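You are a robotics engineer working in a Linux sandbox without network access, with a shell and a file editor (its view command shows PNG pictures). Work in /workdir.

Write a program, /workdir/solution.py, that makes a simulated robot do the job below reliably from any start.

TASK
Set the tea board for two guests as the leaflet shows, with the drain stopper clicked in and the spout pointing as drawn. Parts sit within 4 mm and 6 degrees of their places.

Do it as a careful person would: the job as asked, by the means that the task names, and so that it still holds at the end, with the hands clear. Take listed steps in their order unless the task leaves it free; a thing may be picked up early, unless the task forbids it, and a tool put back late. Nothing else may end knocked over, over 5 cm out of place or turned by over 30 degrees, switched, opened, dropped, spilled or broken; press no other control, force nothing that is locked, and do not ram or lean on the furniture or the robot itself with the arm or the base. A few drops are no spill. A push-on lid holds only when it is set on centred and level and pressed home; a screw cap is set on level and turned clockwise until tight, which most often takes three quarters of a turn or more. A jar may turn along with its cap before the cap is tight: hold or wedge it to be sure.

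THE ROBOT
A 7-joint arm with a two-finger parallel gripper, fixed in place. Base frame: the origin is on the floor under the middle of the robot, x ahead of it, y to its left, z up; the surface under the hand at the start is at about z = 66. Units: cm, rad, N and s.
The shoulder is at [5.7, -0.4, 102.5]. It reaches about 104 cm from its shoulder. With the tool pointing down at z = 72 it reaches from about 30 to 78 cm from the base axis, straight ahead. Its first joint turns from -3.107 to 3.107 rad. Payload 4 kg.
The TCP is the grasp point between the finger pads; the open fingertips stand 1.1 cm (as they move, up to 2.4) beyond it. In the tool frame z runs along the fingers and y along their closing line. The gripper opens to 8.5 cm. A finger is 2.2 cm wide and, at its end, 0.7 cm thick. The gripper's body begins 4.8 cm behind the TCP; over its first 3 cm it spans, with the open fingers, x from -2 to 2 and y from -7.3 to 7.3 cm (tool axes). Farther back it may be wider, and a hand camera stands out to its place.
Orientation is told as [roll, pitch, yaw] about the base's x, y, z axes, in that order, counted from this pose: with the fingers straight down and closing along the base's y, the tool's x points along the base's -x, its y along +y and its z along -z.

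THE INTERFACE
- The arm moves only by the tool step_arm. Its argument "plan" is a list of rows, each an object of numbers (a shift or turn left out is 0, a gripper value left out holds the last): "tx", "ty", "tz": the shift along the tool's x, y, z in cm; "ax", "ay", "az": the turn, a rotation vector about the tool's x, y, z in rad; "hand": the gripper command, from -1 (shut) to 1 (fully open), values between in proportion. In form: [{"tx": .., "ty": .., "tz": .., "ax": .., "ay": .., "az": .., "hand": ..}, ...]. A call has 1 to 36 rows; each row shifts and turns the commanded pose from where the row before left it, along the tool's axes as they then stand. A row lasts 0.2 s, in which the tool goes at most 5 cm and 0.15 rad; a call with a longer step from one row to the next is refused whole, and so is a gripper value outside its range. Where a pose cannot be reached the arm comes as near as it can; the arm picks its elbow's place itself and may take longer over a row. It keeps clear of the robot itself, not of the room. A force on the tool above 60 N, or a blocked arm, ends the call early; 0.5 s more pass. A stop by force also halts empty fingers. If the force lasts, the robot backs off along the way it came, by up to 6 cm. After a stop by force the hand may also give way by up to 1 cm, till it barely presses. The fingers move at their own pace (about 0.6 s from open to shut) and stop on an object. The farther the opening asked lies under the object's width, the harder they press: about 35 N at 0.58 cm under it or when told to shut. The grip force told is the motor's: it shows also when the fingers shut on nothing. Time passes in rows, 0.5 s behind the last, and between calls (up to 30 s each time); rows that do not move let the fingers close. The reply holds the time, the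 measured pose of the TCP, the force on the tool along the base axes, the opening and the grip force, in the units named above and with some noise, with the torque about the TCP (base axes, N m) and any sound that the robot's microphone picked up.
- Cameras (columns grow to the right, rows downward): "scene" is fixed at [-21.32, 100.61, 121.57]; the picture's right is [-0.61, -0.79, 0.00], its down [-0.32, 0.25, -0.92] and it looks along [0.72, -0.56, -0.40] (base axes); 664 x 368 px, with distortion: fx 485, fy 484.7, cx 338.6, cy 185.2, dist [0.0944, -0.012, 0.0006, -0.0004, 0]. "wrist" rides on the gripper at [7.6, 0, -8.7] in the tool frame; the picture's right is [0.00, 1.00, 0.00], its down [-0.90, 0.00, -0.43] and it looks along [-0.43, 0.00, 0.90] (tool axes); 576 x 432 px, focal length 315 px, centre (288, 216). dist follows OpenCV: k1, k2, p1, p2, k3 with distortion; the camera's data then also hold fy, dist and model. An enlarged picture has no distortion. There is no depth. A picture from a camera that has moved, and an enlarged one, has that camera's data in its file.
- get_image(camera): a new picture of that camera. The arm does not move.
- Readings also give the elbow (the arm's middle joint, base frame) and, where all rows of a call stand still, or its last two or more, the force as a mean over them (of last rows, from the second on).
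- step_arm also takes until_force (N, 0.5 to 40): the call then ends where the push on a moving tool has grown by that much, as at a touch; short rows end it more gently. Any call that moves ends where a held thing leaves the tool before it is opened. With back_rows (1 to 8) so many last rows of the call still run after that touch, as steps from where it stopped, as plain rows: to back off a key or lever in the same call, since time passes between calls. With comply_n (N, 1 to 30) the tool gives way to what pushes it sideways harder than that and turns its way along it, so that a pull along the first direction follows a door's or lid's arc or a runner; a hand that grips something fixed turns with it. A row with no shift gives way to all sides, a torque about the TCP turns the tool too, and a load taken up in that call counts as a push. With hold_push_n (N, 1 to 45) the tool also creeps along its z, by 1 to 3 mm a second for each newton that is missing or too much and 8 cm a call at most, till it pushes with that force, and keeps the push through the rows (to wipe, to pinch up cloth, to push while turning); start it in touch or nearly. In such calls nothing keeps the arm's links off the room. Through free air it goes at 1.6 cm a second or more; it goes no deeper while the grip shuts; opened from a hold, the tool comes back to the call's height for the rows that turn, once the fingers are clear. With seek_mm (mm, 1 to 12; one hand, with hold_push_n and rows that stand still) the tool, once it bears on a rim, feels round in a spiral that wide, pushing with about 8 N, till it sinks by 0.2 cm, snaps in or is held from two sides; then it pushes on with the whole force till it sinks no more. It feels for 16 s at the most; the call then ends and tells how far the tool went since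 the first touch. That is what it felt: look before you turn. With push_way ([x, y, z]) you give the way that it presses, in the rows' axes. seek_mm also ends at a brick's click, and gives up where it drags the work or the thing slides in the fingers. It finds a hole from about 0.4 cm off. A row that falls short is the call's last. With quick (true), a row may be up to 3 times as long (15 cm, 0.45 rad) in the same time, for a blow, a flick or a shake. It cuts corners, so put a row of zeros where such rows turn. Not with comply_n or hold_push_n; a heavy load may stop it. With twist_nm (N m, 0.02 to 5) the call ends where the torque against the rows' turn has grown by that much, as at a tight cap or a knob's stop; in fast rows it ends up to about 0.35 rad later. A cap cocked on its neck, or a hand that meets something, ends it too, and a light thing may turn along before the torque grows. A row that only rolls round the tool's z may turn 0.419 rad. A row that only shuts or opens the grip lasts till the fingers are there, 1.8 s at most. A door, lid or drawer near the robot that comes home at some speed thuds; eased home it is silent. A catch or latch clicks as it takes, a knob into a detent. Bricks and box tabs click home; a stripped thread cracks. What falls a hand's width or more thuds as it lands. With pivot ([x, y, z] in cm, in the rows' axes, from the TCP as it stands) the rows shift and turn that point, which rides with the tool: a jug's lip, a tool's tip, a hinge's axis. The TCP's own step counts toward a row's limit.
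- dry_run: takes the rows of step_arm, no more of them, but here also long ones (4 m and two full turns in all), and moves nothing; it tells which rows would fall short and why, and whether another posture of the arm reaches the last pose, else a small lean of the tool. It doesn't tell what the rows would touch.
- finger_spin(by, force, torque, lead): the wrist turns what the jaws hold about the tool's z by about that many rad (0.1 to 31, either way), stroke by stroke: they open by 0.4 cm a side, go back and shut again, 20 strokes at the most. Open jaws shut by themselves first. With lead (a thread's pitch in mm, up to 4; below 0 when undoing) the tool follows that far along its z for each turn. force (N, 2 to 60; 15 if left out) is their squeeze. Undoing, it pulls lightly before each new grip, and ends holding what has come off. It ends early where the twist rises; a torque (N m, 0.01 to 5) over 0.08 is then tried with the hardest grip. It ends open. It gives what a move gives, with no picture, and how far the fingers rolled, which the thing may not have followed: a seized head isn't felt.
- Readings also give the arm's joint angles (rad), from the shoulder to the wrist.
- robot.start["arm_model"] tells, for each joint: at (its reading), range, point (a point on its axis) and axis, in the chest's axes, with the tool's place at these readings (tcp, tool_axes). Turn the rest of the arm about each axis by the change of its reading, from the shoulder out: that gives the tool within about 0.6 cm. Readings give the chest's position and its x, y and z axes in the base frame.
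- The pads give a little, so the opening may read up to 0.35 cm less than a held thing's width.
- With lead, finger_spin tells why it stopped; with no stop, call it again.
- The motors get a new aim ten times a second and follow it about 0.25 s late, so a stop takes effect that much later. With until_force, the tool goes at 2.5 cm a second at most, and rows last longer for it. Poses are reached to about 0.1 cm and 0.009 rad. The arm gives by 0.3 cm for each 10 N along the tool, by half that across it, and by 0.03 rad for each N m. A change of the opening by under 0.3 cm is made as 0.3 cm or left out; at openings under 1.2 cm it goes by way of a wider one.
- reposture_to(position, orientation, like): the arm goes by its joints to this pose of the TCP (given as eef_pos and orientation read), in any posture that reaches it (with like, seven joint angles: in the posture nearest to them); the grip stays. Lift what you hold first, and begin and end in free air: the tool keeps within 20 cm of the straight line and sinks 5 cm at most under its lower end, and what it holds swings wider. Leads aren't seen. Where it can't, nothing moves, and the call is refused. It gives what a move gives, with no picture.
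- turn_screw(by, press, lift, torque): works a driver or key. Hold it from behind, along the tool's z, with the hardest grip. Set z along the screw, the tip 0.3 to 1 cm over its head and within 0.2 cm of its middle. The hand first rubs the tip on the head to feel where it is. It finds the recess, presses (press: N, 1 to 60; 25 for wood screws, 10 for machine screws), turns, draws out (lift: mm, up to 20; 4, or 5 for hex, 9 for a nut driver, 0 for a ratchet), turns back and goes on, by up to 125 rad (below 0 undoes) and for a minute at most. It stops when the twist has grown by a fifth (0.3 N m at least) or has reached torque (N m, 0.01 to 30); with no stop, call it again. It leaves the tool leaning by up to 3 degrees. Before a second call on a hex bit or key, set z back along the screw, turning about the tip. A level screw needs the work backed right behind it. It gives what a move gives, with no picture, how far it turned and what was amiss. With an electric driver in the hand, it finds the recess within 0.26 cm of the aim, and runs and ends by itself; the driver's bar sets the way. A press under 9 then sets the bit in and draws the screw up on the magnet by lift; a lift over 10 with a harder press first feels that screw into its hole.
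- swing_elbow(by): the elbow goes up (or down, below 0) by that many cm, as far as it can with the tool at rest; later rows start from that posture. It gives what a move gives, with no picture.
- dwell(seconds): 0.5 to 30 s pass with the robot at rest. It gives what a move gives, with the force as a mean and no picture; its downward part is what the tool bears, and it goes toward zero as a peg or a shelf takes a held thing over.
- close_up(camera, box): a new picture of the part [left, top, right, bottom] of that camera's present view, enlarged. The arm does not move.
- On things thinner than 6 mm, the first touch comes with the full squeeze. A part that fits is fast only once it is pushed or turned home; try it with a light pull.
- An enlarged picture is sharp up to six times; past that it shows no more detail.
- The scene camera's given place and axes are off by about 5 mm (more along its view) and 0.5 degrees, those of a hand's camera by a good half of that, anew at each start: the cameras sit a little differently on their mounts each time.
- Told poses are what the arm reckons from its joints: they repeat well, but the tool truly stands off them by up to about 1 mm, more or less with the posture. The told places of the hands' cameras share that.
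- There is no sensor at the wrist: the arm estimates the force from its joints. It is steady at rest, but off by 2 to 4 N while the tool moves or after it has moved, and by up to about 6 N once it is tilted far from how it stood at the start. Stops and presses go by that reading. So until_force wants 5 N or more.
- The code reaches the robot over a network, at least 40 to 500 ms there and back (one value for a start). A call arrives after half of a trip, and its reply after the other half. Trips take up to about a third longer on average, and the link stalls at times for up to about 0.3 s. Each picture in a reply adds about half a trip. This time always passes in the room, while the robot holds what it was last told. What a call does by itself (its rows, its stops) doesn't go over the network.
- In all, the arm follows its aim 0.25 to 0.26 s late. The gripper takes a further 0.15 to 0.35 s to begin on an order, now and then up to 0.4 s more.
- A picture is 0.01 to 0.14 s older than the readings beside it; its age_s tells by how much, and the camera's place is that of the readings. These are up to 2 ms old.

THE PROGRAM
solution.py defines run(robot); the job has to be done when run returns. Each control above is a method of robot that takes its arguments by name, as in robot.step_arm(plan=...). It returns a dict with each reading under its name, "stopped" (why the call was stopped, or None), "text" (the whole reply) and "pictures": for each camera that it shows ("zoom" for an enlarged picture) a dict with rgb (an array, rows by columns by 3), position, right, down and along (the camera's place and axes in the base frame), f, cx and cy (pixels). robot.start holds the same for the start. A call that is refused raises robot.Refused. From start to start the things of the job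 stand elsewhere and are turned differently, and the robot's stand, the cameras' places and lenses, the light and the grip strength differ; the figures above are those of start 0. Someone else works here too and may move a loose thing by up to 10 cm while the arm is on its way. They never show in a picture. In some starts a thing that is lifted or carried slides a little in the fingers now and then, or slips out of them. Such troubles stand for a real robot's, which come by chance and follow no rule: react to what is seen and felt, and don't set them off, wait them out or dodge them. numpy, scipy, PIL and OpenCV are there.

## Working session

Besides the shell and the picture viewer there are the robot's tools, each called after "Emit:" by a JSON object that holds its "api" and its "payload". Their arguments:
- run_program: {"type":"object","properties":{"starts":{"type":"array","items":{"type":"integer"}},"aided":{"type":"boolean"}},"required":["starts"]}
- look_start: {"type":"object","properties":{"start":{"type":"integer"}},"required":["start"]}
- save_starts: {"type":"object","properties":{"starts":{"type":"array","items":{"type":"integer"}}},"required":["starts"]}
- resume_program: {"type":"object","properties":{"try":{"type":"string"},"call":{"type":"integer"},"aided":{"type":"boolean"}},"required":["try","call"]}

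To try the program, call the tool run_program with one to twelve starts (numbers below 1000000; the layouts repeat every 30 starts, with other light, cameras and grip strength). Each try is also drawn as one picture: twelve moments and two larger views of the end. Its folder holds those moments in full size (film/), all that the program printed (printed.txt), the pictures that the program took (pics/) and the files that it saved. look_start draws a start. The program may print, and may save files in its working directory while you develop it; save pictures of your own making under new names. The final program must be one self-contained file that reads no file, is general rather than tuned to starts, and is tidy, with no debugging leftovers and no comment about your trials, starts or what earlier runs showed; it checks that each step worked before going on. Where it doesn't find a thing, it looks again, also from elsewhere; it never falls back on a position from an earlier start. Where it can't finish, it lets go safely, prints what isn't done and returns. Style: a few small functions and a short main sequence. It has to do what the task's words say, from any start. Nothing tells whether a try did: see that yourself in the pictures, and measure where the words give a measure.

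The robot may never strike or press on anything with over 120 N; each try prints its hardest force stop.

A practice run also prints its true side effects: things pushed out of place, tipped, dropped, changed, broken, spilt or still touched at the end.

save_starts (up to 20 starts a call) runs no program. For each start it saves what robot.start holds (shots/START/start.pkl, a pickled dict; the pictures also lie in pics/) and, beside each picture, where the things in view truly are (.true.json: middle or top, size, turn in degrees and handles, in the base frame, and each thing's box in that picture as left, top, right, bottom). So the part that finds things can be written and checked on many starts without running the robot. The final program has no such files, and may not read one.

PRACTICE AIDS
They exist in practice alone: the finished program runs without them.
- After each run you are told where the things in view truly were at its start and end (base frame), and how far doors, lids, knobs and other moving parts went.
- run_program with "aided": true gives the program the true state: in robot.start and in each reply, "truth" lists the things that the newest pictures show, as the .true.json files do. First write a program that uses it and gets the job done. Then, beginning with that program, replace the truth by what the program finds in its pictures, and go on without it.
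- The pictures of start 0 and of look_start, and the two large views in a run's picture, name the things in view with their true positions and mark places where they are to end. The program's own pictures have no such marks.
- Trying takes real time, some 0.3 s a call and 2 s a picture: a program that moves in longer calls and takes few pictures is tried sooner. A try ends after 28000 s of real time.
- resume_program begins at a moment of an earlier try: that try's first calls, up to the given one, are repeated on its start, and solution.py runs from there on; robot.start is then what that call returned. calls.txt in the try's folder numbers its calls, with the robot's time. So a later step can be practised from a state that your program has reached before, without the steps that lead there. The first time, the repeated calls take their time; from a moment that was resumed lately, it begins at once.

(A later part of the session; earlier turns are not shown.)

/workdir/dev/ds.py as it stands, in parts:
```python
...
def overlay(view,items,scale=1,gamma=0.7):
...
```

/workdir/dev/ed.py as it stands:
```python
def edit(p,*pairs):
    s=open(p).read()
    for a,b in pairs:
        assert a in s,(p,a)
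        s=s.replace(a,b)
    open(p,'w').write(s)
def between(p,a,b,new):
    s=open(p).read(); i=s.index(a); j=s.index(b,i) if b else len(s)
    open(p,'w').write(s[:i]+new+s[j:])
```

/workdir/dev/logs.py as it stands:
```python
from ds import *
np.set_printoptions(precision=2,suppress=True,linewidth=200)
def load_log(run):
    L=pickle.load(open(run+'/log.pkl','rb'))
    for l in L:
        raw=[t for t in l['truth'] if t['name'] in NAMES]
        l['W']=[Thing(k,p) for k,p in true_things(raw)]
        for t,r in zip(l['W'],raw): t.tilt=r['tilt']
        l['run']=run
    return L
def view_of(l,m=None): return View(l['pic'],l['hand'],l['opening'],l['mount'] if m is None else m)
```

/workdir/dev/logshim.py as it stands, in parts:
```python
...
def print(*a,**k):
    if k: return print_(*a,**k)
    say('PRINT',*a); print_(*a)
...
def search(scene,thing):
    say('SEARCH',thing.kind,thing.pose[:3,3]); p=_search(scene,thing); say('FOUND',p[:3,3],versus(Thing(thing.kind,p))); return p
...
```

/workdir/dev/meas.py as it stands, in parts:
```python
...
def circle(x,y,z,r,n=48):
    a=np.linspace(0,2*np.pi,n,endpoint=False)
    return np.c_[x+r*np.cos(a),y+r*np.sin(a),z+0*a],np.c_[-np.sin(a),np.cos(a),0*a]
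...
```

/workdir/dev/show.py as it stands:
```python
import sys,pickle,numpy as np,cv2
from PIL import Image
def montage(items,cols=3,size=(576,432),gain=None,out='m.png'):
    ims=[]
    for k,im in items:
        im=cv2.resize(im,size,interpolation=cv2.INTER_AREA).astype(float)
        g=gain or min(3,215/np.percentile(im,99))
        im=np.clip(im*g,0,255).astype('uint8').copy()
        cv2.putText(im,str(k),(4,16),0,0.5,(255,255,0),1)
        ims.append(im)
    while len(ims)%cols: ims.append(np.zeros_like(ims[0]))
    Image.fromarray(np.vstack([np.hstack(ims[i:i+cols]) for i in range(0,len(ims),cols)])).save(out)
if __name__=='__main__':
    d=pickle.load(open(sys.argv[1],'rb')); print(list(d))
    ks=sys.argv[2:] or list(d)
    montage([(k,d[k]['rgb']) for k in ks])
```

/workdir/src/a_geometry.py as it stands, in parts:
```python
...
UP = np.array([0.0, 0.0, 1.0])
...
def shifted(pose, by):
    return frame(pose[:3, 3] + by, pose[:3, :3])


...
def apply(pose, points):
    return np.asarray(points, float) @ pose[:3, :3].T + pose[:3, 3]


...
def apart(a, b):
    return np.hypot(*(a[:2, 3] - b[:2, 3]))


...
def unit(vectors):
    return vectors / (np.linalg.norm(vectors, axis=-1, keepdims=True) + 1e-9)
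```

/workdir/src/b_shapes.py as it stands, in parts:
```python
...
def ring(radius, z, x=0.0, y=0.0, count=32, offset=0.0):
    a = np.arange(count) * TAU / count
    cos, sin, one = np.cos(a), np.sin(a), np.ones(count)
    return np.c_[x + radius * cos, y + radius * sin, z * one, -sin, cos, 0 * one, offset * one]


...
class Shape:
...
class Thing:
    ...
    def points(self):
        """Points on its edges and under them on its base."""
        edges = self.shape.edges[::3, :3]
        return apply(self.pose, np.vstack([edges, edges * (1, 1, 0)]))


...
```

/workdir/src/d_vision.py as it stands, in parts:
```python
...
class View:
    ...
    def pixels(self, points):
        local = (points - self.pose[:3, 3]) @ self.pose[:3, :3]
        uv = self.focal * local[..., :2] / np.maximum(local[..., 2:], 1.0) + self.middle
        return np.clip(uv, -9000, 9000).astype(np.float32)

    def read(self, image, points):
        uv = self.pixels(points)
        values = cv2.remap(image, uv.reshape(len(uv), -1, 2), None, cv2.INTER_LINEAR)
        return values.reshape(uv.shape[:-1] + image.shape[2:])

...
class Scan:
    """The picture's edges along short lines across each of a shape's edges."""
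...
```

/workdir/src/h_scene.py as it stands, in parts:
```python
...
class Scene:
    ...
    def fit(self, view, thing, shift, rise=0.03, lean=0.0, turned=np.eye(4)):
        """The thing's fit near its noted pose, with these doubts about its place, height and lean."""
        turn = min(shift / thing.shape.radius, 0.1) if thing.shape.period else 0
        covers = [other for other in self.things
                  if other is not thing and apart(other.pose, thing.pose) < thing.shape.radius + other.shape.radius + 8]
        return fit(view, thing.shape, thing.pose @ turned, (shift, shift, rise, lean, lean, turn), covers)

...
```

```bash
cd /workdir; cat dev/ds.py; cat dev/t_par2.py; cat dev/t_bias.py; cat dev/t_ev.py
```

```text
import pickle,sys,time,numpy as np,cv2,glob
sys.path.insert(0,'dev')
from show import montage
exec(''.join(open(f).read() for f in sorted(glob.glob('src/[a-f]_*.py'))))
NAMES={'draining tea board':'board','bamboo grate':'grate','twin coaster':'coaster','tall aroma cup':'tall cup','wide tasting cup':'wide cup','clay teapot':'teapot','clay teapot lid':'lid','sharing pitcher':'pitcher','leaf sieve':'sieve','clay tortoise':'tortoise','drain stopper':'stopper','leaflet':'leaflet'}
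ORIGIN={'tortoise':(0,0.65,0),'leaflet':(0,-9.65,0),'teapot':(0.08,0,0)}
def true_things(T):
    out=[]
    for t in T:
        if t['name'] not in NAMES: continue
        k=NAMES[t['name']]
        out.append((k,upright(*t['centre'][:2],t['foot_top_z'][0],np.radians(t['yaw']))@frame(ORIGIN.get(k,(0,0,0)))))
    return out
def load(s,cal=False):
    d=pickle.load(open(f'runs/009_start{s}/views.pkl','rb'))
    tr=true_things([t for t in d['truth'] if t['name']!='leaflet']+[d['leaflet']])
    V={k:View(v,frame(v['p'],v['R']),8.53,np.eye(4)) for k,v in d.items() if len(k)==2}
    if cal:
        m,b=calibrate([V[k] for k in ('c0','c1','c2','s5','s7','s4')],tr[0][1])
        print(s,'mount',m[:3,3].round(2),Rotation.from_matrix(m[:3,:3]).as_rotvec().round(4),'board',(b[:3,3]-tr[0][1][:3,3]).round(2),round(wrap(yaw_of(b)-yaw_of(tr[0][1])),4))
        V={k:View(v,frame(v['p'],v['R']),8.53,m) for k,v in d.items() if len(k)==2}
    return V,tr
def overlay(view,items,scale=1,gamma=0.7):
    im=np.clip(255*(view.rgb/np.percentile(view.rgb,99.5))**gamma,0,255).astype('uint8').copy()
    im[view.free==0]=im[view.free==0]//2+np.uint8([0,0,90])
    im=cv2.resize(im,None,fx=scale,fy=scale,interpolation=cv2.INTER_CUBIC)
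    for k,pose in items:
        sc=Scan(view,SHAPES[k].edges,pose,0.1)
        for u,v in (view.pixels(sc.points)+.5)*scale: cv2.circle(im,(int(u),int(v)),1 if scale>1 else 0,(255,0,255),-1)
    return im
from logs import *
from multiprocessing import Pool
KINDS=['tortoise','lid','stopper','pitcher','sieve','tall cup','wide cup','coaster','teapot','grate']
def hexes(*p): return [hexagon(*p[:3])]
GROUPS={'tortoise':[(hexes,[1.66,2.23,1.31]),(hexes,[1.15,1.52,2.11]),(hexes,[.45,.58,2.43]),(lambda y,z,o:[ring(.07,z,0,y,16,o)],[-2.89,1.36,.55])],
 'lid':[(2.27,.7),(.65,2.6)],'stopper':[(1.17,1.83)],'pitcher':[(2.7,6.58),(2.39,6.6)],'sieve':[(2.82,2.7),(2.6,2.7),(2.04,1.75),(1.4,.2)],
 'tall cup':[(1.71,5.2),(1.37,5.2)],'wide cup':[(2.51,3.1),(2.18,3.1),(.94,.68)],'teapot':[(1.89,5.0)],
 'coaster':[(lambda x,y,z:[oblong(x,y,z,.45)],[5.5,2.7,1.3]),(lambda x,r,z:[ring(r,z,x),ring(r,z,-x)],[2.7,1.43,1.3])],
 'grate':[(lambda x,y,z:[oblong(x,y,z,.5)],[7.28,9.53,.93]),(lambda dz,s:[grate_slots()*[s,s,1,1,1,1,1]+[0,0,dz,0,0,0,0]],[0,1])]}
def job(run):
    cv2.setNumThreads(1); L=load_log(run); mount=L[-1]['mount']; off=[]; out={}
    for l in L[3:14]:
        v=view_of(l,mount); b=[t for t in l['W'] if t.kind=='board']
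        if b:
            f=fit(v,b[0].shape,b[0].pose,(.15,.15,.01,0,0,.01))
            if f.support>.7 and f.in_view>.6: off.append(f.pose[:3,3]-b[0].pose[:3,3])
    off=np.mean(off,0)
    for l in L[14:]:
        v=view_of(l,mount)
        for t in l['W']:
            if t.kind not in GROUPS or t.tilt>0 or np.linalg.norm(t.pose[:3,3]-v.pose[:3,3])>28: continue
            cov=[o for o in l['W'] if o is not t and o.kind!='board' and apart(o.pose,t.pose)<15]; pose=shifted(t.pose,off)
            for gi,g in enumerate(GROUPS[t.kind]):
                model,x=g if callable(g[0]) else (lambda r,z:[ring(r,z,count=40)],list(g)); x=np.array(x,float)
                E=np.vstack(model(*x)); sc=Scan(v,E,pose,.3,cov)
                if sc.count<0.4*len(E) or sc.count<8: continue
                f=fit(v,t.shape,pose,(.1,.1,.02,0,0,.02*(t.shape.period>0)),cov)
                if f.support<.5: continue
                d=np.r_[f.pose[:3,3]-pose[:3,3],0,0,wrap(yaw_of(f.pose)-yaw_of(pose))]
                o,w=sc.pairs(sc.slope@d); J=[]
                def pts(E):
                    core,tan=apply(pose,E[:,:3]),E[:,3:6]@pose[:3,:3].T
                    return core+E[:,6:]*unit(np.cross(tan,unit(v.pose[:3,3]-core)))
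                P=pts(E); idx=np.linalg.norm(P[None]-sc.points[:,None],axis=2).argmin(1)
                for i in range(len(x)):
                    y=x.copy(); y[i]+=1e-4; E2=np.vstack(model(*y)); J.append(((pts(E2)-P)[idx]*sc.normal).sum(1)/1e-4 if len(E2)==len(E) else 0*o)
                out.setdefault((t.kind,gi),[]).append(np.c_[np.array(J).T,o]*np.sqrt(w)[:,None])
    return out
if __name__=='__main__':
    R=Pool(2).map(job,sorted(sum((glob.glob(a) for a in sys.argv[1:]),[])))
    for k in GROUPS:
        for gi,g in enumerate(GROUPS[k]):
            A=np.vstack(sum((r.get((k,gi),[]) for r in R),[])); x=np.array(g[1] if callable(g[0]) else g)
            print(k,x,'->',x+np.linalg.lstsq(A[:,:-1],A[:,-1],rcond=None)[0],len(A))
from logs import *
from multiprocessing import Pool
def job(run):
    cv2.setNumThreads(1); L=load_log(run); R=[]; mount=L[-1]['mount']
    for l in L[3:]:
        if l['tag']=='look_from' and l['n']>35: continue
        v=view_of(l,mount); u=l['hand'][:3,0]*(1,1,0); u=u/np.linalg.norm(u); w=np.cross(UP,u)
        for t in l['W']:
            d=np.linalg.norm(t.pose[:3,3]-v.pose[:3,3])
            if t.tilt>3 or t.kind=='leaflet' or (t.kind!='board' and apart(t.pose,l['hand'])>(9 if l['tag']!='look_from' else 0)): continue
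            f=fit(v,t.shape,t.pose,(.15,.15,.02,.005,.005,.02*(t.shape.period>0)),[o for o in l['W'] if o is not t and o.kind!='board' or t.kind=='stopper' and o.kind=='grate'])
            if f.support>.5 and f.in_view>.3:
                e=f.pose[:3,3]-t.pose[:3,3]
                R.append([t.kind,'held' if l['held']==t.kind and apart(t.pose,l['hand'])<2 and d<16 else 'close' if l['tag'] in('pick_up','line_up') else 'far' if l['tag']=='look_from' else 'view',e,u,w])
    off=np.mean([r[2] for r in R if r[0]=='board' and r[1]=='far'],0)
    return [(r[0],r[1],(r[2]-off)@r[3],(r[2]-off)@r[4],run) for r in R]
if __name__=='__main__':
    runs=sorted(sum((glob.glob(a) for a in sys.argv[1:]),[]))
    R=sum(Pool(2).map(job,runs),[])
    for k in SHAPES:
        print('%9s'%k,end=' ')
        for tag in('view','close','held'):
            X=np.array([r[2:4] for r in R if r[0]==k and r[1]==tag])
            if len(X): print(tag,'%3d'%len(X),'%5.2f %5.2f'%tuple(X.mean(0)),'sd %.2f %.2f'%tuple(X.std(0)),end=' | ')
        print()
    for run in runs:
        print(run,*[(tag,np.mean([r[2:4] for r in R if r[4]==run and r[1]==tag],0)) for tag in('view','close','held')])
import re,sys,glob,numpy as np
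for f in sorted(sum((glob.glob(a+'/dev.txt') for a in sys.argv[1:]),[])):
    for l in open(f):
        bad=False
        if ' held ' in l and 'moved' in l:
            m=np.array(re.search(r'moved \[([^\]]*)\]',l).group(1).split(),float); lean=float(re.search(r'lean ([\d.]+)',l).group(1))
            bad=np.linalg.norm(m)>0.3 or lean>3
        bad|='touch False' in l or 'SHORT' in l or ('STOPPED' in l) or 'Traceback' in l or ('HEARD' in l and 'snap' not in l) or 'SEARCH' in l or 'FOUND' in l
        if bad: print(f[5:-8],re.sub(r'\s+',' ',l).replace('the held thing left the tool; the commanded pose is now the measured one','left')[:190])
```

```bash
cd /workdir; export OMP_NUM_THREADS=1; cat dev/show.py | head -30; cat > dev/t_tea.py <<'E'
from logs import *
ims=[]
for run,ns in (('runs/017_start2',(94,99,107,215)),('runs/017_start14',(95,100)),('runs/017_start19',(94,135)),('runs/017_start15',(100,))):
    L=load_log(run)
    for l in L:
        if l['n'] in ns:
            v=view_of(l); t=[t for t in l['W'] if t.kind=='teapot'][0]
            f=fit(v,t.shape,t.pose,(.1,.1,.02,0,0,.02))
            im=overlay(v,[('teapot',f.pose)],2)
            c=(v.pixels(apply(t.pose,[(0,0,2.8)]))[0]*2).astype(int); 
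            im=cv2.copyMakeBorder(im,400,400,400,400,0); r=270
            ims.append(im[c[1]+400-r:c[1]+400+r,c[0]+400-r:c[0]+400+r])
cv2.imwrite('m.png',np.vstack([np.hstack(ims[i:i+3]) for i in (0,3,6)])[...,::-1])
E
python dev/t_tea.py
```

```text
import sys,pickle,numpy as np,cv2
from PIL import Image
def montage(items,cols=3,size=(576,432),gain=None,out='m.png'):
    ims=[]
    for k,im in items:
        im=cv2.resize(im,size,interpolation=cv2.INTER_AREA).astype(float)
        g=gain or min(3,215/np.percentile(im,99))
        im=np.clip(im*g,0,255).astype('uint8').copy()
        cv2.putText(im,str(k),(4,16),0,0.5,(255,255,0),1)
        ims.append(im)
    while len(ims)%cols: ims.append(np.zeros_like(ims[0]))
    Image.fromarray(np.vstack([np.hstack(ims[i:i+cols]) for i in range(0,len(ims),cols)])).save(out)
if __name__=='__main__':
    d=pickle.load(open(sys.argv[1],'rb')); print(list(d))
    ks=sys.argv[2:] or list(d)
    montage([(k,d[k]['rgb']) for k in ks])
```

View /workdir/m.png

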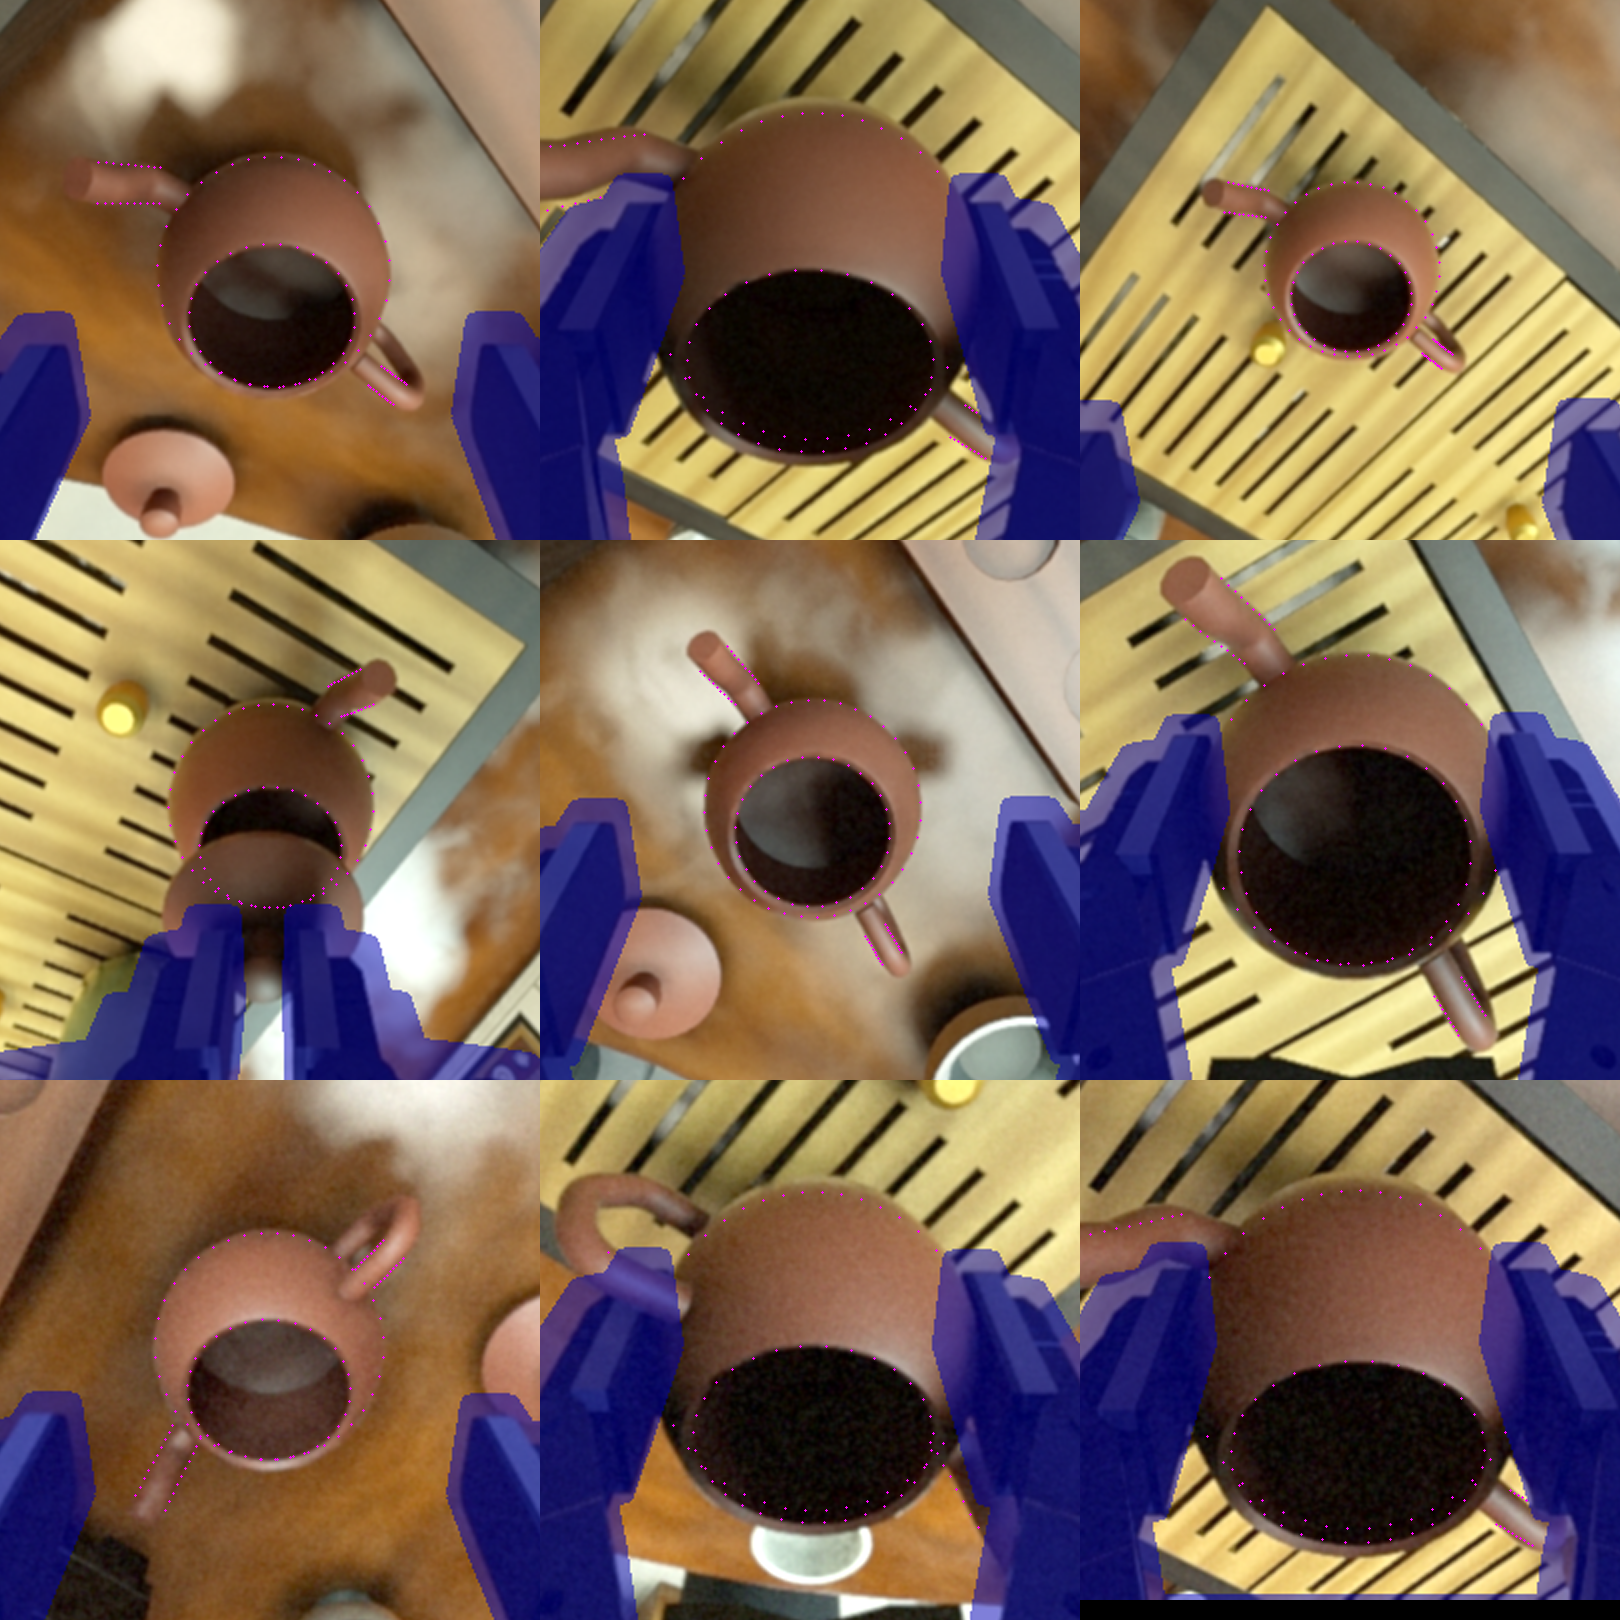

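```bash
cd /workdir; export OMP_NUM_THREADS=1; cat > dev/t_tea2.py <<'E'
from logs import *
from multiprocessing import Pool
def job(run):
    cv2.setNumThreads(1); L=load_log(run); mount=L[-1]['mount']; off=[]; out=[]
    for l in L[3:14]:
        v=view_of(l,mount); b=[t for t in l['W'] if t.kind=='board']
        if b:
            f=fit(v,b[0].shape,b[0].pose,(.15,.15,.01,0,0,.01))
            if f.support>.7 and f.in_view>.6: off.append(f.pose[:3,3]-b[0].pose[:3,3])
    off=np.mean(off,0)
    for l in L[14:]:
        for t in l['W']:
            if t.kind!='teapot' or t.tilt>0 or np.linalg.norm(t.pose[:3,3]-l['hand'][:3,3])>14: continue
            if any(o.kind=='lid' and apart(o.pose,t.pose)<6 for o in l['W']): continue
            v=view_of(l,mount); pose=shifted(t.pose,off)
            # register on mouth
            s=Shape([ring(1.89,5.0,count=60)],0,'red',t.shape.spots,t.shape.solids)
            f=fit(v,s,pose,(.1,.1,.01,0,0,0))
            if f.support<.55: continue
            pose=f.pose
            sc=Scan(v,ring(.3,2.6,count=90,offset=2.74),pose,.5)
            if not sc.count: continue
            for i in range(sc.count):
                for j in np.nonzero(sc.strength[i]>.7)[0]:
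                    p=sc.points[i]+sc.normal[i]*sc.places[i,j]-pose[:3,3]
                    out.append((np.arcsin(sc.normal[i,2]),(p-[0,0,2.6])@sc.normal[i]))
    return out
if __name__=='__main__':
    R=np.array(sum(Pool(2).map(job,sorted(glob.glob('runs/01[67]_*'))),[])); np.save('/tmp/tea.npy',R)
    H,_,_=np.histogram2d(R[:,1],R[:,0],bins=(140,100),range=((2.3,3.7),(-1,1)))
    H=H/(H.max(0)+1e-9); im=cv2.resize((H[::-1]*255).astype('uint8'),(1000,840),interpolation=cv2.INTER_NEAREST); im=cv2.cvtColor(im,cv2.COLOR_GRAY2BGR)
    for y in np.arange(2.4,3.7,.1): cv2.putText(im,'%.1f-'%y,(0,int((3.7-y)*600)+4),0,.5,(0,255,255))
    for x in np.arange(-.8,1,.2): cv2.putText(im,'|%.1f'%x,(int((x+1)*500),835),0,.5,(0,255,255))
    for x in np.arange(-1,1,.02): cv2.circle(im,(int((x+1)*500),int((3.7-2.74-.3*np.cos(x))*600)),1,(0,0,255))
    cv2.imwrite('m.png',im)
E
python dev/t_tea2.py
```

```text
(no output)
```

View /workdir/m.png

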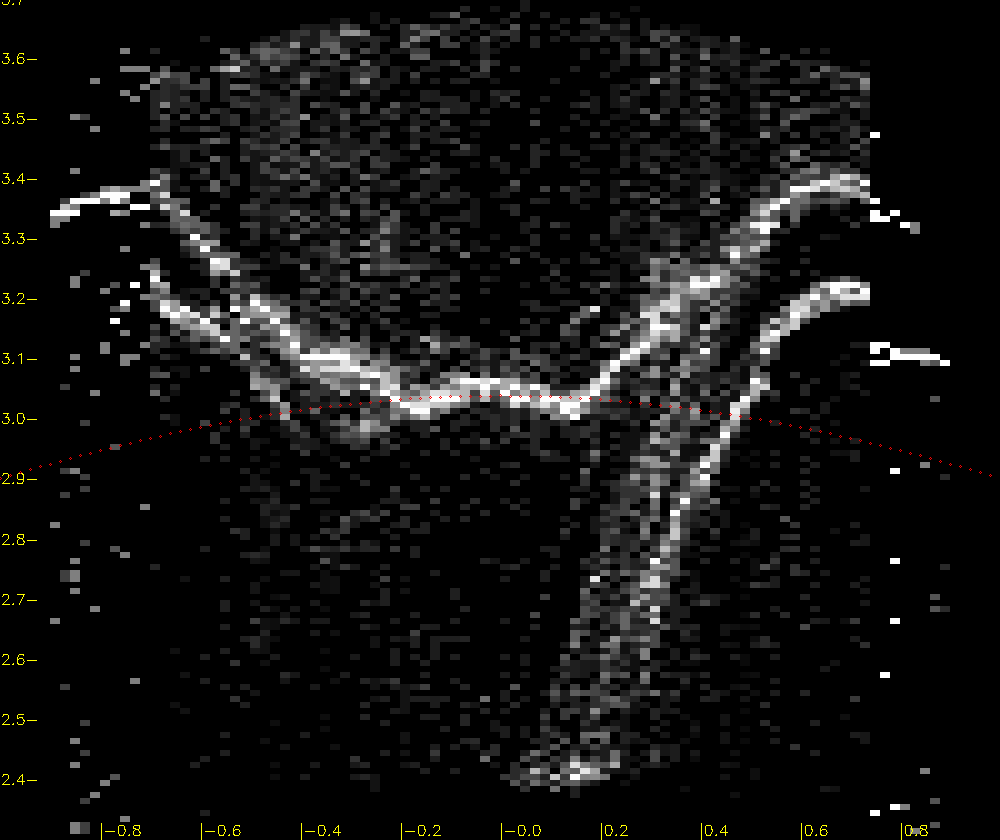

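```bash
cd /workdir; export OMP_NUM_THREADS=1; python - <<'E'
import sys; sys.path.insert(0,'dev')
from ed import edit
edit('dev/t_tea2.py',("out.append((np.arcsin(sc.normal[i,2]),(p-[0,0,2.6])@sc.normal[i]))",
"ray=unit(p+pose[:3,3]-v.pose[:3,3]); tan=unit(np.cross(UP,sc.normal[i])); n=unit(np.cross(tan,ray)); n*=np.sign(n@sc.normal[i]); out.append((np.arcsin(n[2]),(p-[0,0,2.6])@n))"),
("for x in np.arange(-1,1,.02): cv2.circle(im,(int((x+1)*500),int((3.7-2.74-.3*np.cos(x))*600)),1,(0,0,255))",
"for r,z in ((2.15,0),(2.8,1.25),(3,2.5),(2.8,3.75),(2.15,5),(1.89,5)):\n        for x in np.arange(-1,1,.02): cv2.circle(im,(int((x+1)*500),int((3.7-r*np.cos(x)-(z-2.6)*np.sin(x))*600)),1,(0,0,255))"))
E
python dev/t_tea2.py
```

```text
(no output)
```

View /workdir/m.png

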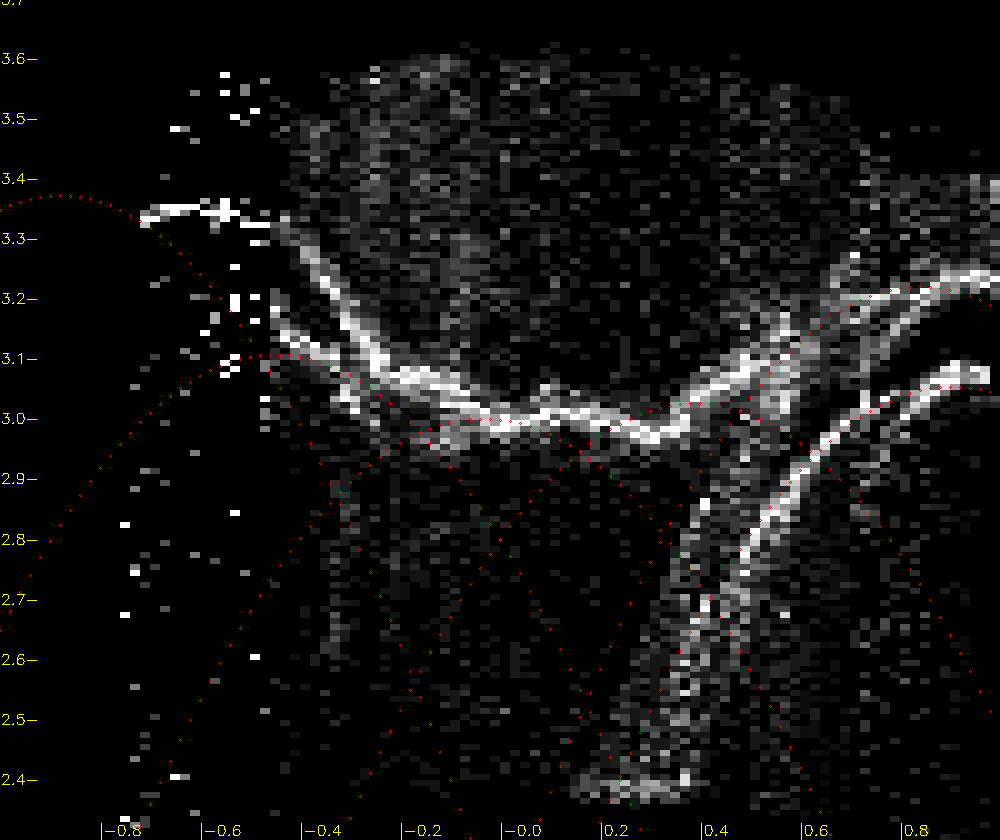

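```bash
cd /workdir; export OMP_NUM_THREADS=1; python - <<'E'
import sys; sys.path.insert(0,'dev')
from ed import edit
edit('dev/t_tea2.py',("            if f.support<.55: continue\n            pose=f.pose\n",""),
("(p-[0,0,2.6])@n))","(p-[0,0,2.6])@n,l['held']=='teapot'))"),
("""    H,_,_=np.histogram2d(R[:,1],R[:,0],bins=(140,100),range=((2.3,3.7),(-1,1)))
    H=H/(H.max(0)+1e-9); im=cv2.resize((H[::-1]*255).astype('uint8'),(1000,840),interpolation=cv2.INTER_NEAREST); im=cv2.cvtColor(im,cv2.COLOR_GRAY2BGR)
""","""    Hs=[np.histogram2d(R[R[:,2]==k,1],R[R[:,2]==k,0],bins=(140,100),range=((2.3,3.7),(-1,1)))[0] for k in (0,1,0)]
    H=np.dstack([H/(H.max(0)+1e-9) for H in Hs]); im=cv2.resize((H[::-1]*255).astype('uint8'),(1000,840),interpolation=cv2.INTER_NEAREST)
"""),("1,(0,0,255))","1,(0,255,255))"))
E
python dev/t_tea2.py
```

```text
(no output)
```

View /workdir/m.png

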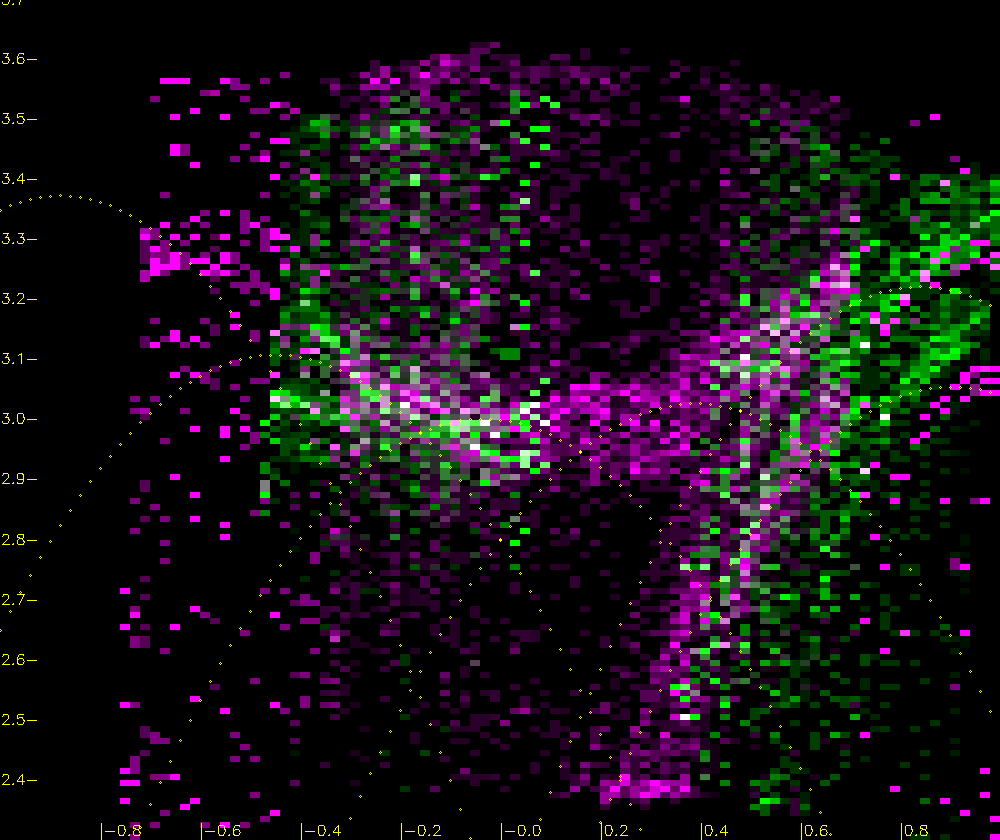

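```bash
cd /workdir; export OMP_NUM_THREADS=1; cat > dev/t_sign.py <<'E'
from logs import *
SP={'stopper':[(7.5,3)],'grate':[(-7.3,0),(7.3,0)],'teapot':[(-7.5,5.2)],'tortoise':[(11.3,5.5)],'pitcher':[(4,5.5)],'lid':[(-7.5,5.2)],'sieve':[(4,5.5)],'coaster':[(-7.3,-5.6),(7.3,-5.6)],
'wide cup':[(-4.6,-5.6),(10,-5.6)],'tall cup':[(-10,-5.6),(4.6,-5.6)]}
R={}
for run in sorted(sum((glob.glob(a) for a in sys.argv[1:]),[])):
    L=load_log(run); import re
    n=int(re.search(r'#(\d+) FINAL',open(run+'/dev.txt').read()).group(1)); L=[l for l in L if l['n']<=n]
    W=sum((l['W'] for l in L[-3:]),[]); b=[t for t in W if t.kind=='board'][0]
    M=[Thing(k,p) for k,p in L[-4]['things']]; mb=M[[t.kind for t in M].index('board')]
    for k,sp in SP.items():
        for i,s in enumerate(sp):
            e=[]
            for T,B in ((W,b),(M,mb)):
                g=apply(B.pose,[*s,0]); c=[t for t in T if t.kind==k]
                if c: e+=list(min(((t.pose[:3,3]-g)[:2] for t in c),key=np.linalg.norm))
            if len(e)==4: R.setdefault((k,i),[]).append(e)
for k,v in R.items():
    v=np.array(v); print('%12s %d'%k,'true',v[:,:2].mean(0),'sd',v[:,:2].std(0),' own',v[:,2:].mean(0),'sd',v[:,2:].std(0),' true-own',(v[:,:2]-v[:,2:]).mean(0),(v[:,:2]-v[:,2:]).std(0),'max %.2f'%np.hypot(*v[:,:2].T).max())
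E
python dev/t_sign.py 'runs/017_*'; grep -E "coaster" runs/017_start1[236]/dev.txt | grep -v -E "FINAL|TRUE|sighted" | cut -c10-200 | head -60
```

```text
     stopper 0 true [0.01 0.01] sd [0.03 0.02]  own [-0.03 -0.03] sd [0.02 0.02]  true-own [0.04 0.03] [0.03 0.03] max 0.12
       grate 0 true [-0.05  0.09] sd [0.09 0.04]  own [-0.05  0.05] sd [0.07 0.03]  true-own [0.   0.04] [0.02 0.01] max 0.14
       grate 1 true [-0.09 -0.07] sd [0.04 0.07]  own [-0.1  -0.05] sd [0.01 0.06]  true-own [ 0.02 -0.02] [0.04 0.02] max 0.14
      teapot 0 true [-0.04 -0.03] sd [0.09 0.14]  own [-0.02 -0.06] sd [0.07 0.12]  true-own [-0.01  0.03] [0.04 0.03] max 0.27
    tortoise 0 true [0.09 0.04] sd [0.05 0.1 ]  own [0.05 0.04] sd [0.05 0.05]  true-own [ 0.04 -0.  ] [0.05 0.06] max 0.21
     pitcher 0 true [0.04 0.08] sd [0.08 0.08]  own [0.02 0.03] sd [0.07 0.04]  true-own [0.02 0.05] [0.04 0.05] max 0.22
         lid 0 true [-0.03 -0.01] sd [0.1  0.17]  own [-0.02 -0.02] sd [0.11 0.16]  true-own [-0.    0.01] [0.02 0.02] max 0.32
       sieve 0 true [0.07 0.1 ] sd [0.07 0.1 ]  own [0.05 0.07] sd [0.08 0.09]  true-own [0.02 0.04] [0.05 0.03] max 0.32
     coaster 0 true [0.02 0.16] sd [0.06 0.07]  own [0.02 0.11] sd [0.07 0.05]  true-own [0.   0.05] [0.01 0.04] max 0.22
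     coaster 1 true [0.04 0.13] sd [0.05 0.07]  own [0.02 0.1 ] sd [0.04 0.07]  true-own [0.02 0.02] [0.04 0.04] max 0.20
    wide cup 0 true [0.03 0.16] sd [0.11 0.07]  own [0.09 0.16] sd [0.09 0.07]  true-own [-0.05 -0.  ] [0.03 0.05] max 0.28
    wide cup 1 true [0.05 0.13] sd [0.08 0.08]  own [0.06 0.13] sd [0.08 0.1 ]  true-own [-0.01 -0.01] [0.06 0.06] max 0.30
    tall cup 0 true [0.04 0.15] sd [0.1  0.09]  own [0.03 0.15] sd [0.12 0.07]  true-own [ 0.01 -0.  ] [0.03 0.04] max 0.32
    tall cup 1 true [0.1  0.14] sd [0.08 0.09]  own [0.06 0.11] sd [0.06 0.09]  true-own [0.03 0.03] [0.05 0.05] max 0.36
start12/dev.txt: 340 #183     approach coaster ok ['0.97/1.0', '0.97/1.0'] moved [ 0.02  0.   -0.  ] err [-0.19 -0.09 -0.01] yaw 0.4 true tilt 0
start12/dev.txt: 340 #183 pick coaster [70.31  7.11 65.99] grip 0.0 tilt 0.00 cost 5.7 gap 1.8
start12/dev.txt: 342 #186     pick_up coaster ok ['0.89/1.0', '0.89/1.0'] moved [-0.1   0.07 -0.02] err [-0.29 -0.02 -0.03] yaw 0.4 true tilt 0
start12/dev.txt: 351 #191 PRINT the coaster slipped out of the fingers
start12/dev.txt: 353 #192 SEARCH coaster [68.36  9.2  76.11]
start12/dev.txt: 368 #201     approach coaster ok ['0.97/1.0', '0.97/1.0'] moved [-0.01  0.15 -0.  ] err [-0.15  0.06 -0.  ] yaw -0.0 true tilt 0
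start12/dev.txt: 368 #201 pick coaster [69.25  7.96 66.  ] grip 0.0 tilt 0.00 cost 5.7 gap 1.8
start12/dev.txt: 371 #204     pick_up coaster ok ['0.90/1.0', '0.90/1.0'] moved [ 0.    0.02 -0.02] err [-0.15  0.08 -0.02] yaw -0.1 true tilt 0
start12/dev.txt: 387 #210     held coaster ok ['0.85/0.9', '0.88/0.9', '0.87/0.9'] moved [-0.01  0.04 -0.23] lean 0.7 err [-0.   -0.17  0.07] yaw -0.4 true tilt 0 w 5.39
start12/dev.txt: 398 #218     sits_right coaster ok ['0.86/1.0', '0.86/1.0'] moved [-0.15  0.03 -0.  ] err [-0.08 -0.15 -0.02] yaw -0.0 true tilt 0
start12/dev.txt: 398 #218     sits coaster True 0.37
start12/dev.txt: 405 #220     approach coaster ok ['0.89/1.0', '0.89/1.0'] moved [ 0.02  0.   -0.01] err [-0.17 -0.   -0.01] yaw -0.3 true tilt 0
start12/dev.txt: 405 #220 pick coaster [86.33 12.5  65.99] grip 0.0 tilt -0.60 cost 7.2 gap 1.8
start12/dev.txt: 408 #223     pick_up coaster ok ['0.79/1.0', '0.78/1.0'] moved [-0.   -0.03 -0.03] err [-0.17 -0.03 -0.04] yaw -0.3 true tilt 0
start12/dev.txt: 429 #229     held coaster ok ['0.85/0.7', '0.86/0.7', '0.86/0.7'] moved [-0.01 -0.08  0.05] lean 0.1 err [-0.04 -0.11  0.09] yaw 0.0 true tilt 0 w 5.39
start12/dev.txt: 441 #237     sits_right coaster ok ['0.87/1.0', '0.87/1.0'] moved [-0.04  0.    0.  ] err [-0.13 -0.16 -0.02] yaw -0.1 true tilt 0
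start12/dev.txt: 441 #237     sits coaster True 0.09
start12/dev.txt: 457 #247     line_up coaster ok ['0.95/0.6', '0.95/0.6'] moved [-0.11  0.04  0.01] err [-0.2  -0.11 -0.02] yaw 0.0 true tilt 0
start12/dev.txt: 481 #265     line_up coaster ok ['0.96/0.6', '0.96/0.6'] moved [-0.11  0.07  0.01] err [-0.24 -0.09 -0.01] yaw 0.1 true tilt 0
start12/dev.txt: 482 #267     line_up coaster ok ['0.96/0.7', '0.96/0.7'] moved [ 0.01 -0.02  0.  ] err [-0.23 -0.12 -0.01] yaw 0.0 true tilt 0
start12/dev.txt: 506 #285     line_up coaster ok ['0.86/0.4', '0.87/0.4'] moved [ 0.11 -0.03  0.  ] err [-0.08 -0.24 -0.01] yaw 0.0 true tilt 0
start12/dev.txt: 532 #303     line_up coaster ok ['0.90/0.4', '0.91/0.4'] moved [ 0.04 -0.08  0.  ] err [-0.09 -0.22 -0.01] yaw 0.0 true tilt 0
start13/dev.txt: 348 #182     approach coaster ok ['0.88/1.0', '0.88/1.0'] moved [ 0.03  0.01 -0.01] err [ 0.04  0.12 -0.02] yaw -0.4 true tilt 0
start13/dev.txt: 348 #182 pick coaster [65.44  6.92 65.98] grip 0.0 tilt 0.00 cost 6.0 gap 1.8
start13/dev.txt: 351 #185     pick_up coaster ok ['0.91/1.0', '0.91/1.0'] moved [ 0.01 -0.04 -0.02] err [ 0.05  0.08 -0.03] yaw -0.4 true tilt 0
start13/dev.txt: 363 #190     held coaster ok ['0.90/0.9', '0.91/0.9', '0.91/0.9'] moved [ 0.02 -0.11 -0.03] lean 0.4 err [ 0.04  0.02 -0.07] yaw 0.3 true tilt 0 w 5.4
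start13/dev.txt: 374 #198     sits_right coaster ok ['0.90/1.0', '0.90/1.0'] moved [-0.04  0.16 -0.01] err [ 0.03  0.13 -0.03] yaw -0.1 true tilt 0
start13/dev.txt: 374 #198     sits coaster True 0.27
start13/dev.txt: 377 #200     approach coaster ok ['0.91/1.0', '0.91/1.0'] moved [ 0.05 -0.03 -0.01] err [ 0.06  0.13 -0.02] yaw -0.1 true tilt 0
start13/dev.txt: 377 #200 pick coaster [74.26  4.93 65.98] grip 0.0 tilt 0.00 cost 5.8 gap 1.8
start13/dev.txt: 380 #203     pick_up coaster ok ['0.91/1.0', '0.92/1.0'] moved [-0.02 -0.04 -0.03] err [ 0.04  0.09 -0.04] yaw -0.1 true tilt 0
start13/dev.txt: 391 #208     held coaster ok ['0.92/0.9', '0.92/0.9', '0.92/0.9'] moved [-0.   -0.05  0.01] lean 0.1 err [0.02 0.07 0.01] yaw -0.1 true tilt 0 w 5.4
start13/dev.txt: 402 #216     sits_right coaster ok ['0.89/1.0', '0.89/1.0'] moved [-0.    0.09 -0.01] err [ 0.02  0.15 -0.03] yaw 0.2 true tilt 0
start13/dev.txt: 402 #216     sits coaster True 0.34
start13/dev.txt: 416 #226     line_up coaster ok ['0.94/0.6', '0.94/0.6'] moved [-0.04 -0.02 -0.  ] err [-0.01  0.11 -0.03] yaw -0.0 true tilt 0
start13/dev.txt: 441 #244     line_up coaster ok ['0.95/0.6', '0.95/0.6'] moved [ 0.   -0.01  0.  ] err [-0.01  0.14 -0.03] yaw 0.2 true tilt 0
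start13/dev.txt: 467 #262     line_up coaster ok ['0.89/0.4', '0.89/0.4'] moved [0.05 0.01 0.  ] err [ 0.01  0.12 -0.04] yaw 0.3 true tilt 0
start13/dev.txt: 496 #280     line_up coaster ok ['0.93/0.4', '0.93/0.4'] moved [ 0.04 -0.    0.  ] err [ 0.02  0.12 -0.04] yaw 0.2 true tilt 0
start16/dev.txt: 378 #183     approach coaster ok ['0.90/1.0', '0.90/1.0'] moved [ 0.06 -0.   -0.  ] err [ 0.   -0.07 -0.01] yaw 0.3 true tilt 0
start16/dev.txt: 378 #183 pick coaster [61.7  13.23 65.99] grip 4.0 tilt 0.00 cost 11.3 gap 1.8
start16/dev.txt: 381 #186     pick_up coaster ok ['0.91/1.0', '0.91/1.0'] moved [ 0.03 -0.05 -0.01] err [ 0.03 -0.12 -0.02] yaw 0.5 true tilt 0
start16/dev.txt: 394 #191     held coaster ok ['0.92/0.9', '0.92/0.9', '0.90/0.9'] moved [-0.03 -0.02 -0.05] lean 0.1 err [-0.02 -0.12 -0.06] yaw -0.2 true tilt 0 w 5.4
start16/dev.txt: 406 #199     sits_right coaster ok ['0.92/1.0', '0.92/1.0'] moved [ 0.02  0.09 -0.  ] err [-0.05  0.   -0.03] yaw 0.2 true tilt 0
start16/dev.txt: 406 #199     sits coaster True 0.43
start16/dev.txt: 409 #201     approach coaster ok ['0.91/1.0', '0.91/1.0'] moved [-0.   -0.01 -0.  ] err [-0.   -0.04 -0.01] yaw -0.0 true tilt 0
start16/dev.txt: 409 #201 pick coaster [69.   12.46 65.99] grip 0.0 tilt 0.00 cost 5.7 gap 1.8
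start16/dev.txt: 413 #204     pick_up coaster ok ['0.93/1.0', '0.93/1.0'] moved [ 0.02 -0.03 -0.01] err [ 0.01 -0.07 -0.02] yaw 0.0 true tilt 0
start16/dev.txt: 424 #209     held coaster ok ['0.92/0.9', '0.93/0.9', '0.93/0.9'] moved [-0.01 -0.09 -0.05] lean 0.1 err [-0.02 -0.13 -0.02] yaw -0.4 true tilt 0 w 5.4
start16/dev.txt: 436 #217     sits_right coaster ok ['0.92/1.0', '0.92/1.0'] moved [-0.02  0.09  0.  ] err [-0.03 -0.05 -0.03] yaw -0.4 true tilt 0
start16/dev.txt: 436 #217     sits coaster True 0.26
start16/dev.txt: 452 #227     line_up coaster ok ['0.94/0.7', '0.94/0.7'] moved [-0.05 -0.03 -0.  ] err [-0.11 -0.03 -0.04] yaw 0.2 true tilt 0
start16/dev.txt: 454 #229     line_up coaster ok ['0.94/0.7', '0.95/0.7'] moved [0.   0.01 0.01] err [-0.1  -0.02 -0.03] yaw 0.2 true tilt 0
start16/dev.txt: 483 #247     line_up coaster ok ['0.94/0.6', '0.93/0.6'] moved [-0.03 -0.04  0.  ] err [-0.06 -0.09 -0.03] yaw -0.7 true tilt 0
start16/dev.txt: 511 #265     line_up coaster ok ['0.92/0.4', '0.93/0.4'] moved [ 0.07 -0.01  0.  ] err [-0.05 -0.03 -0.02] yaw 0.4 true tilt 0
start16/dev.txt: 542 #283     line_up coaster ok ['0.92/0.4', '0.91/0.4'] moved [ 0.05  0.01 -0.  ] err [-0.   -0.08 -0.02] yaw -0.3 true tilt 0
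```

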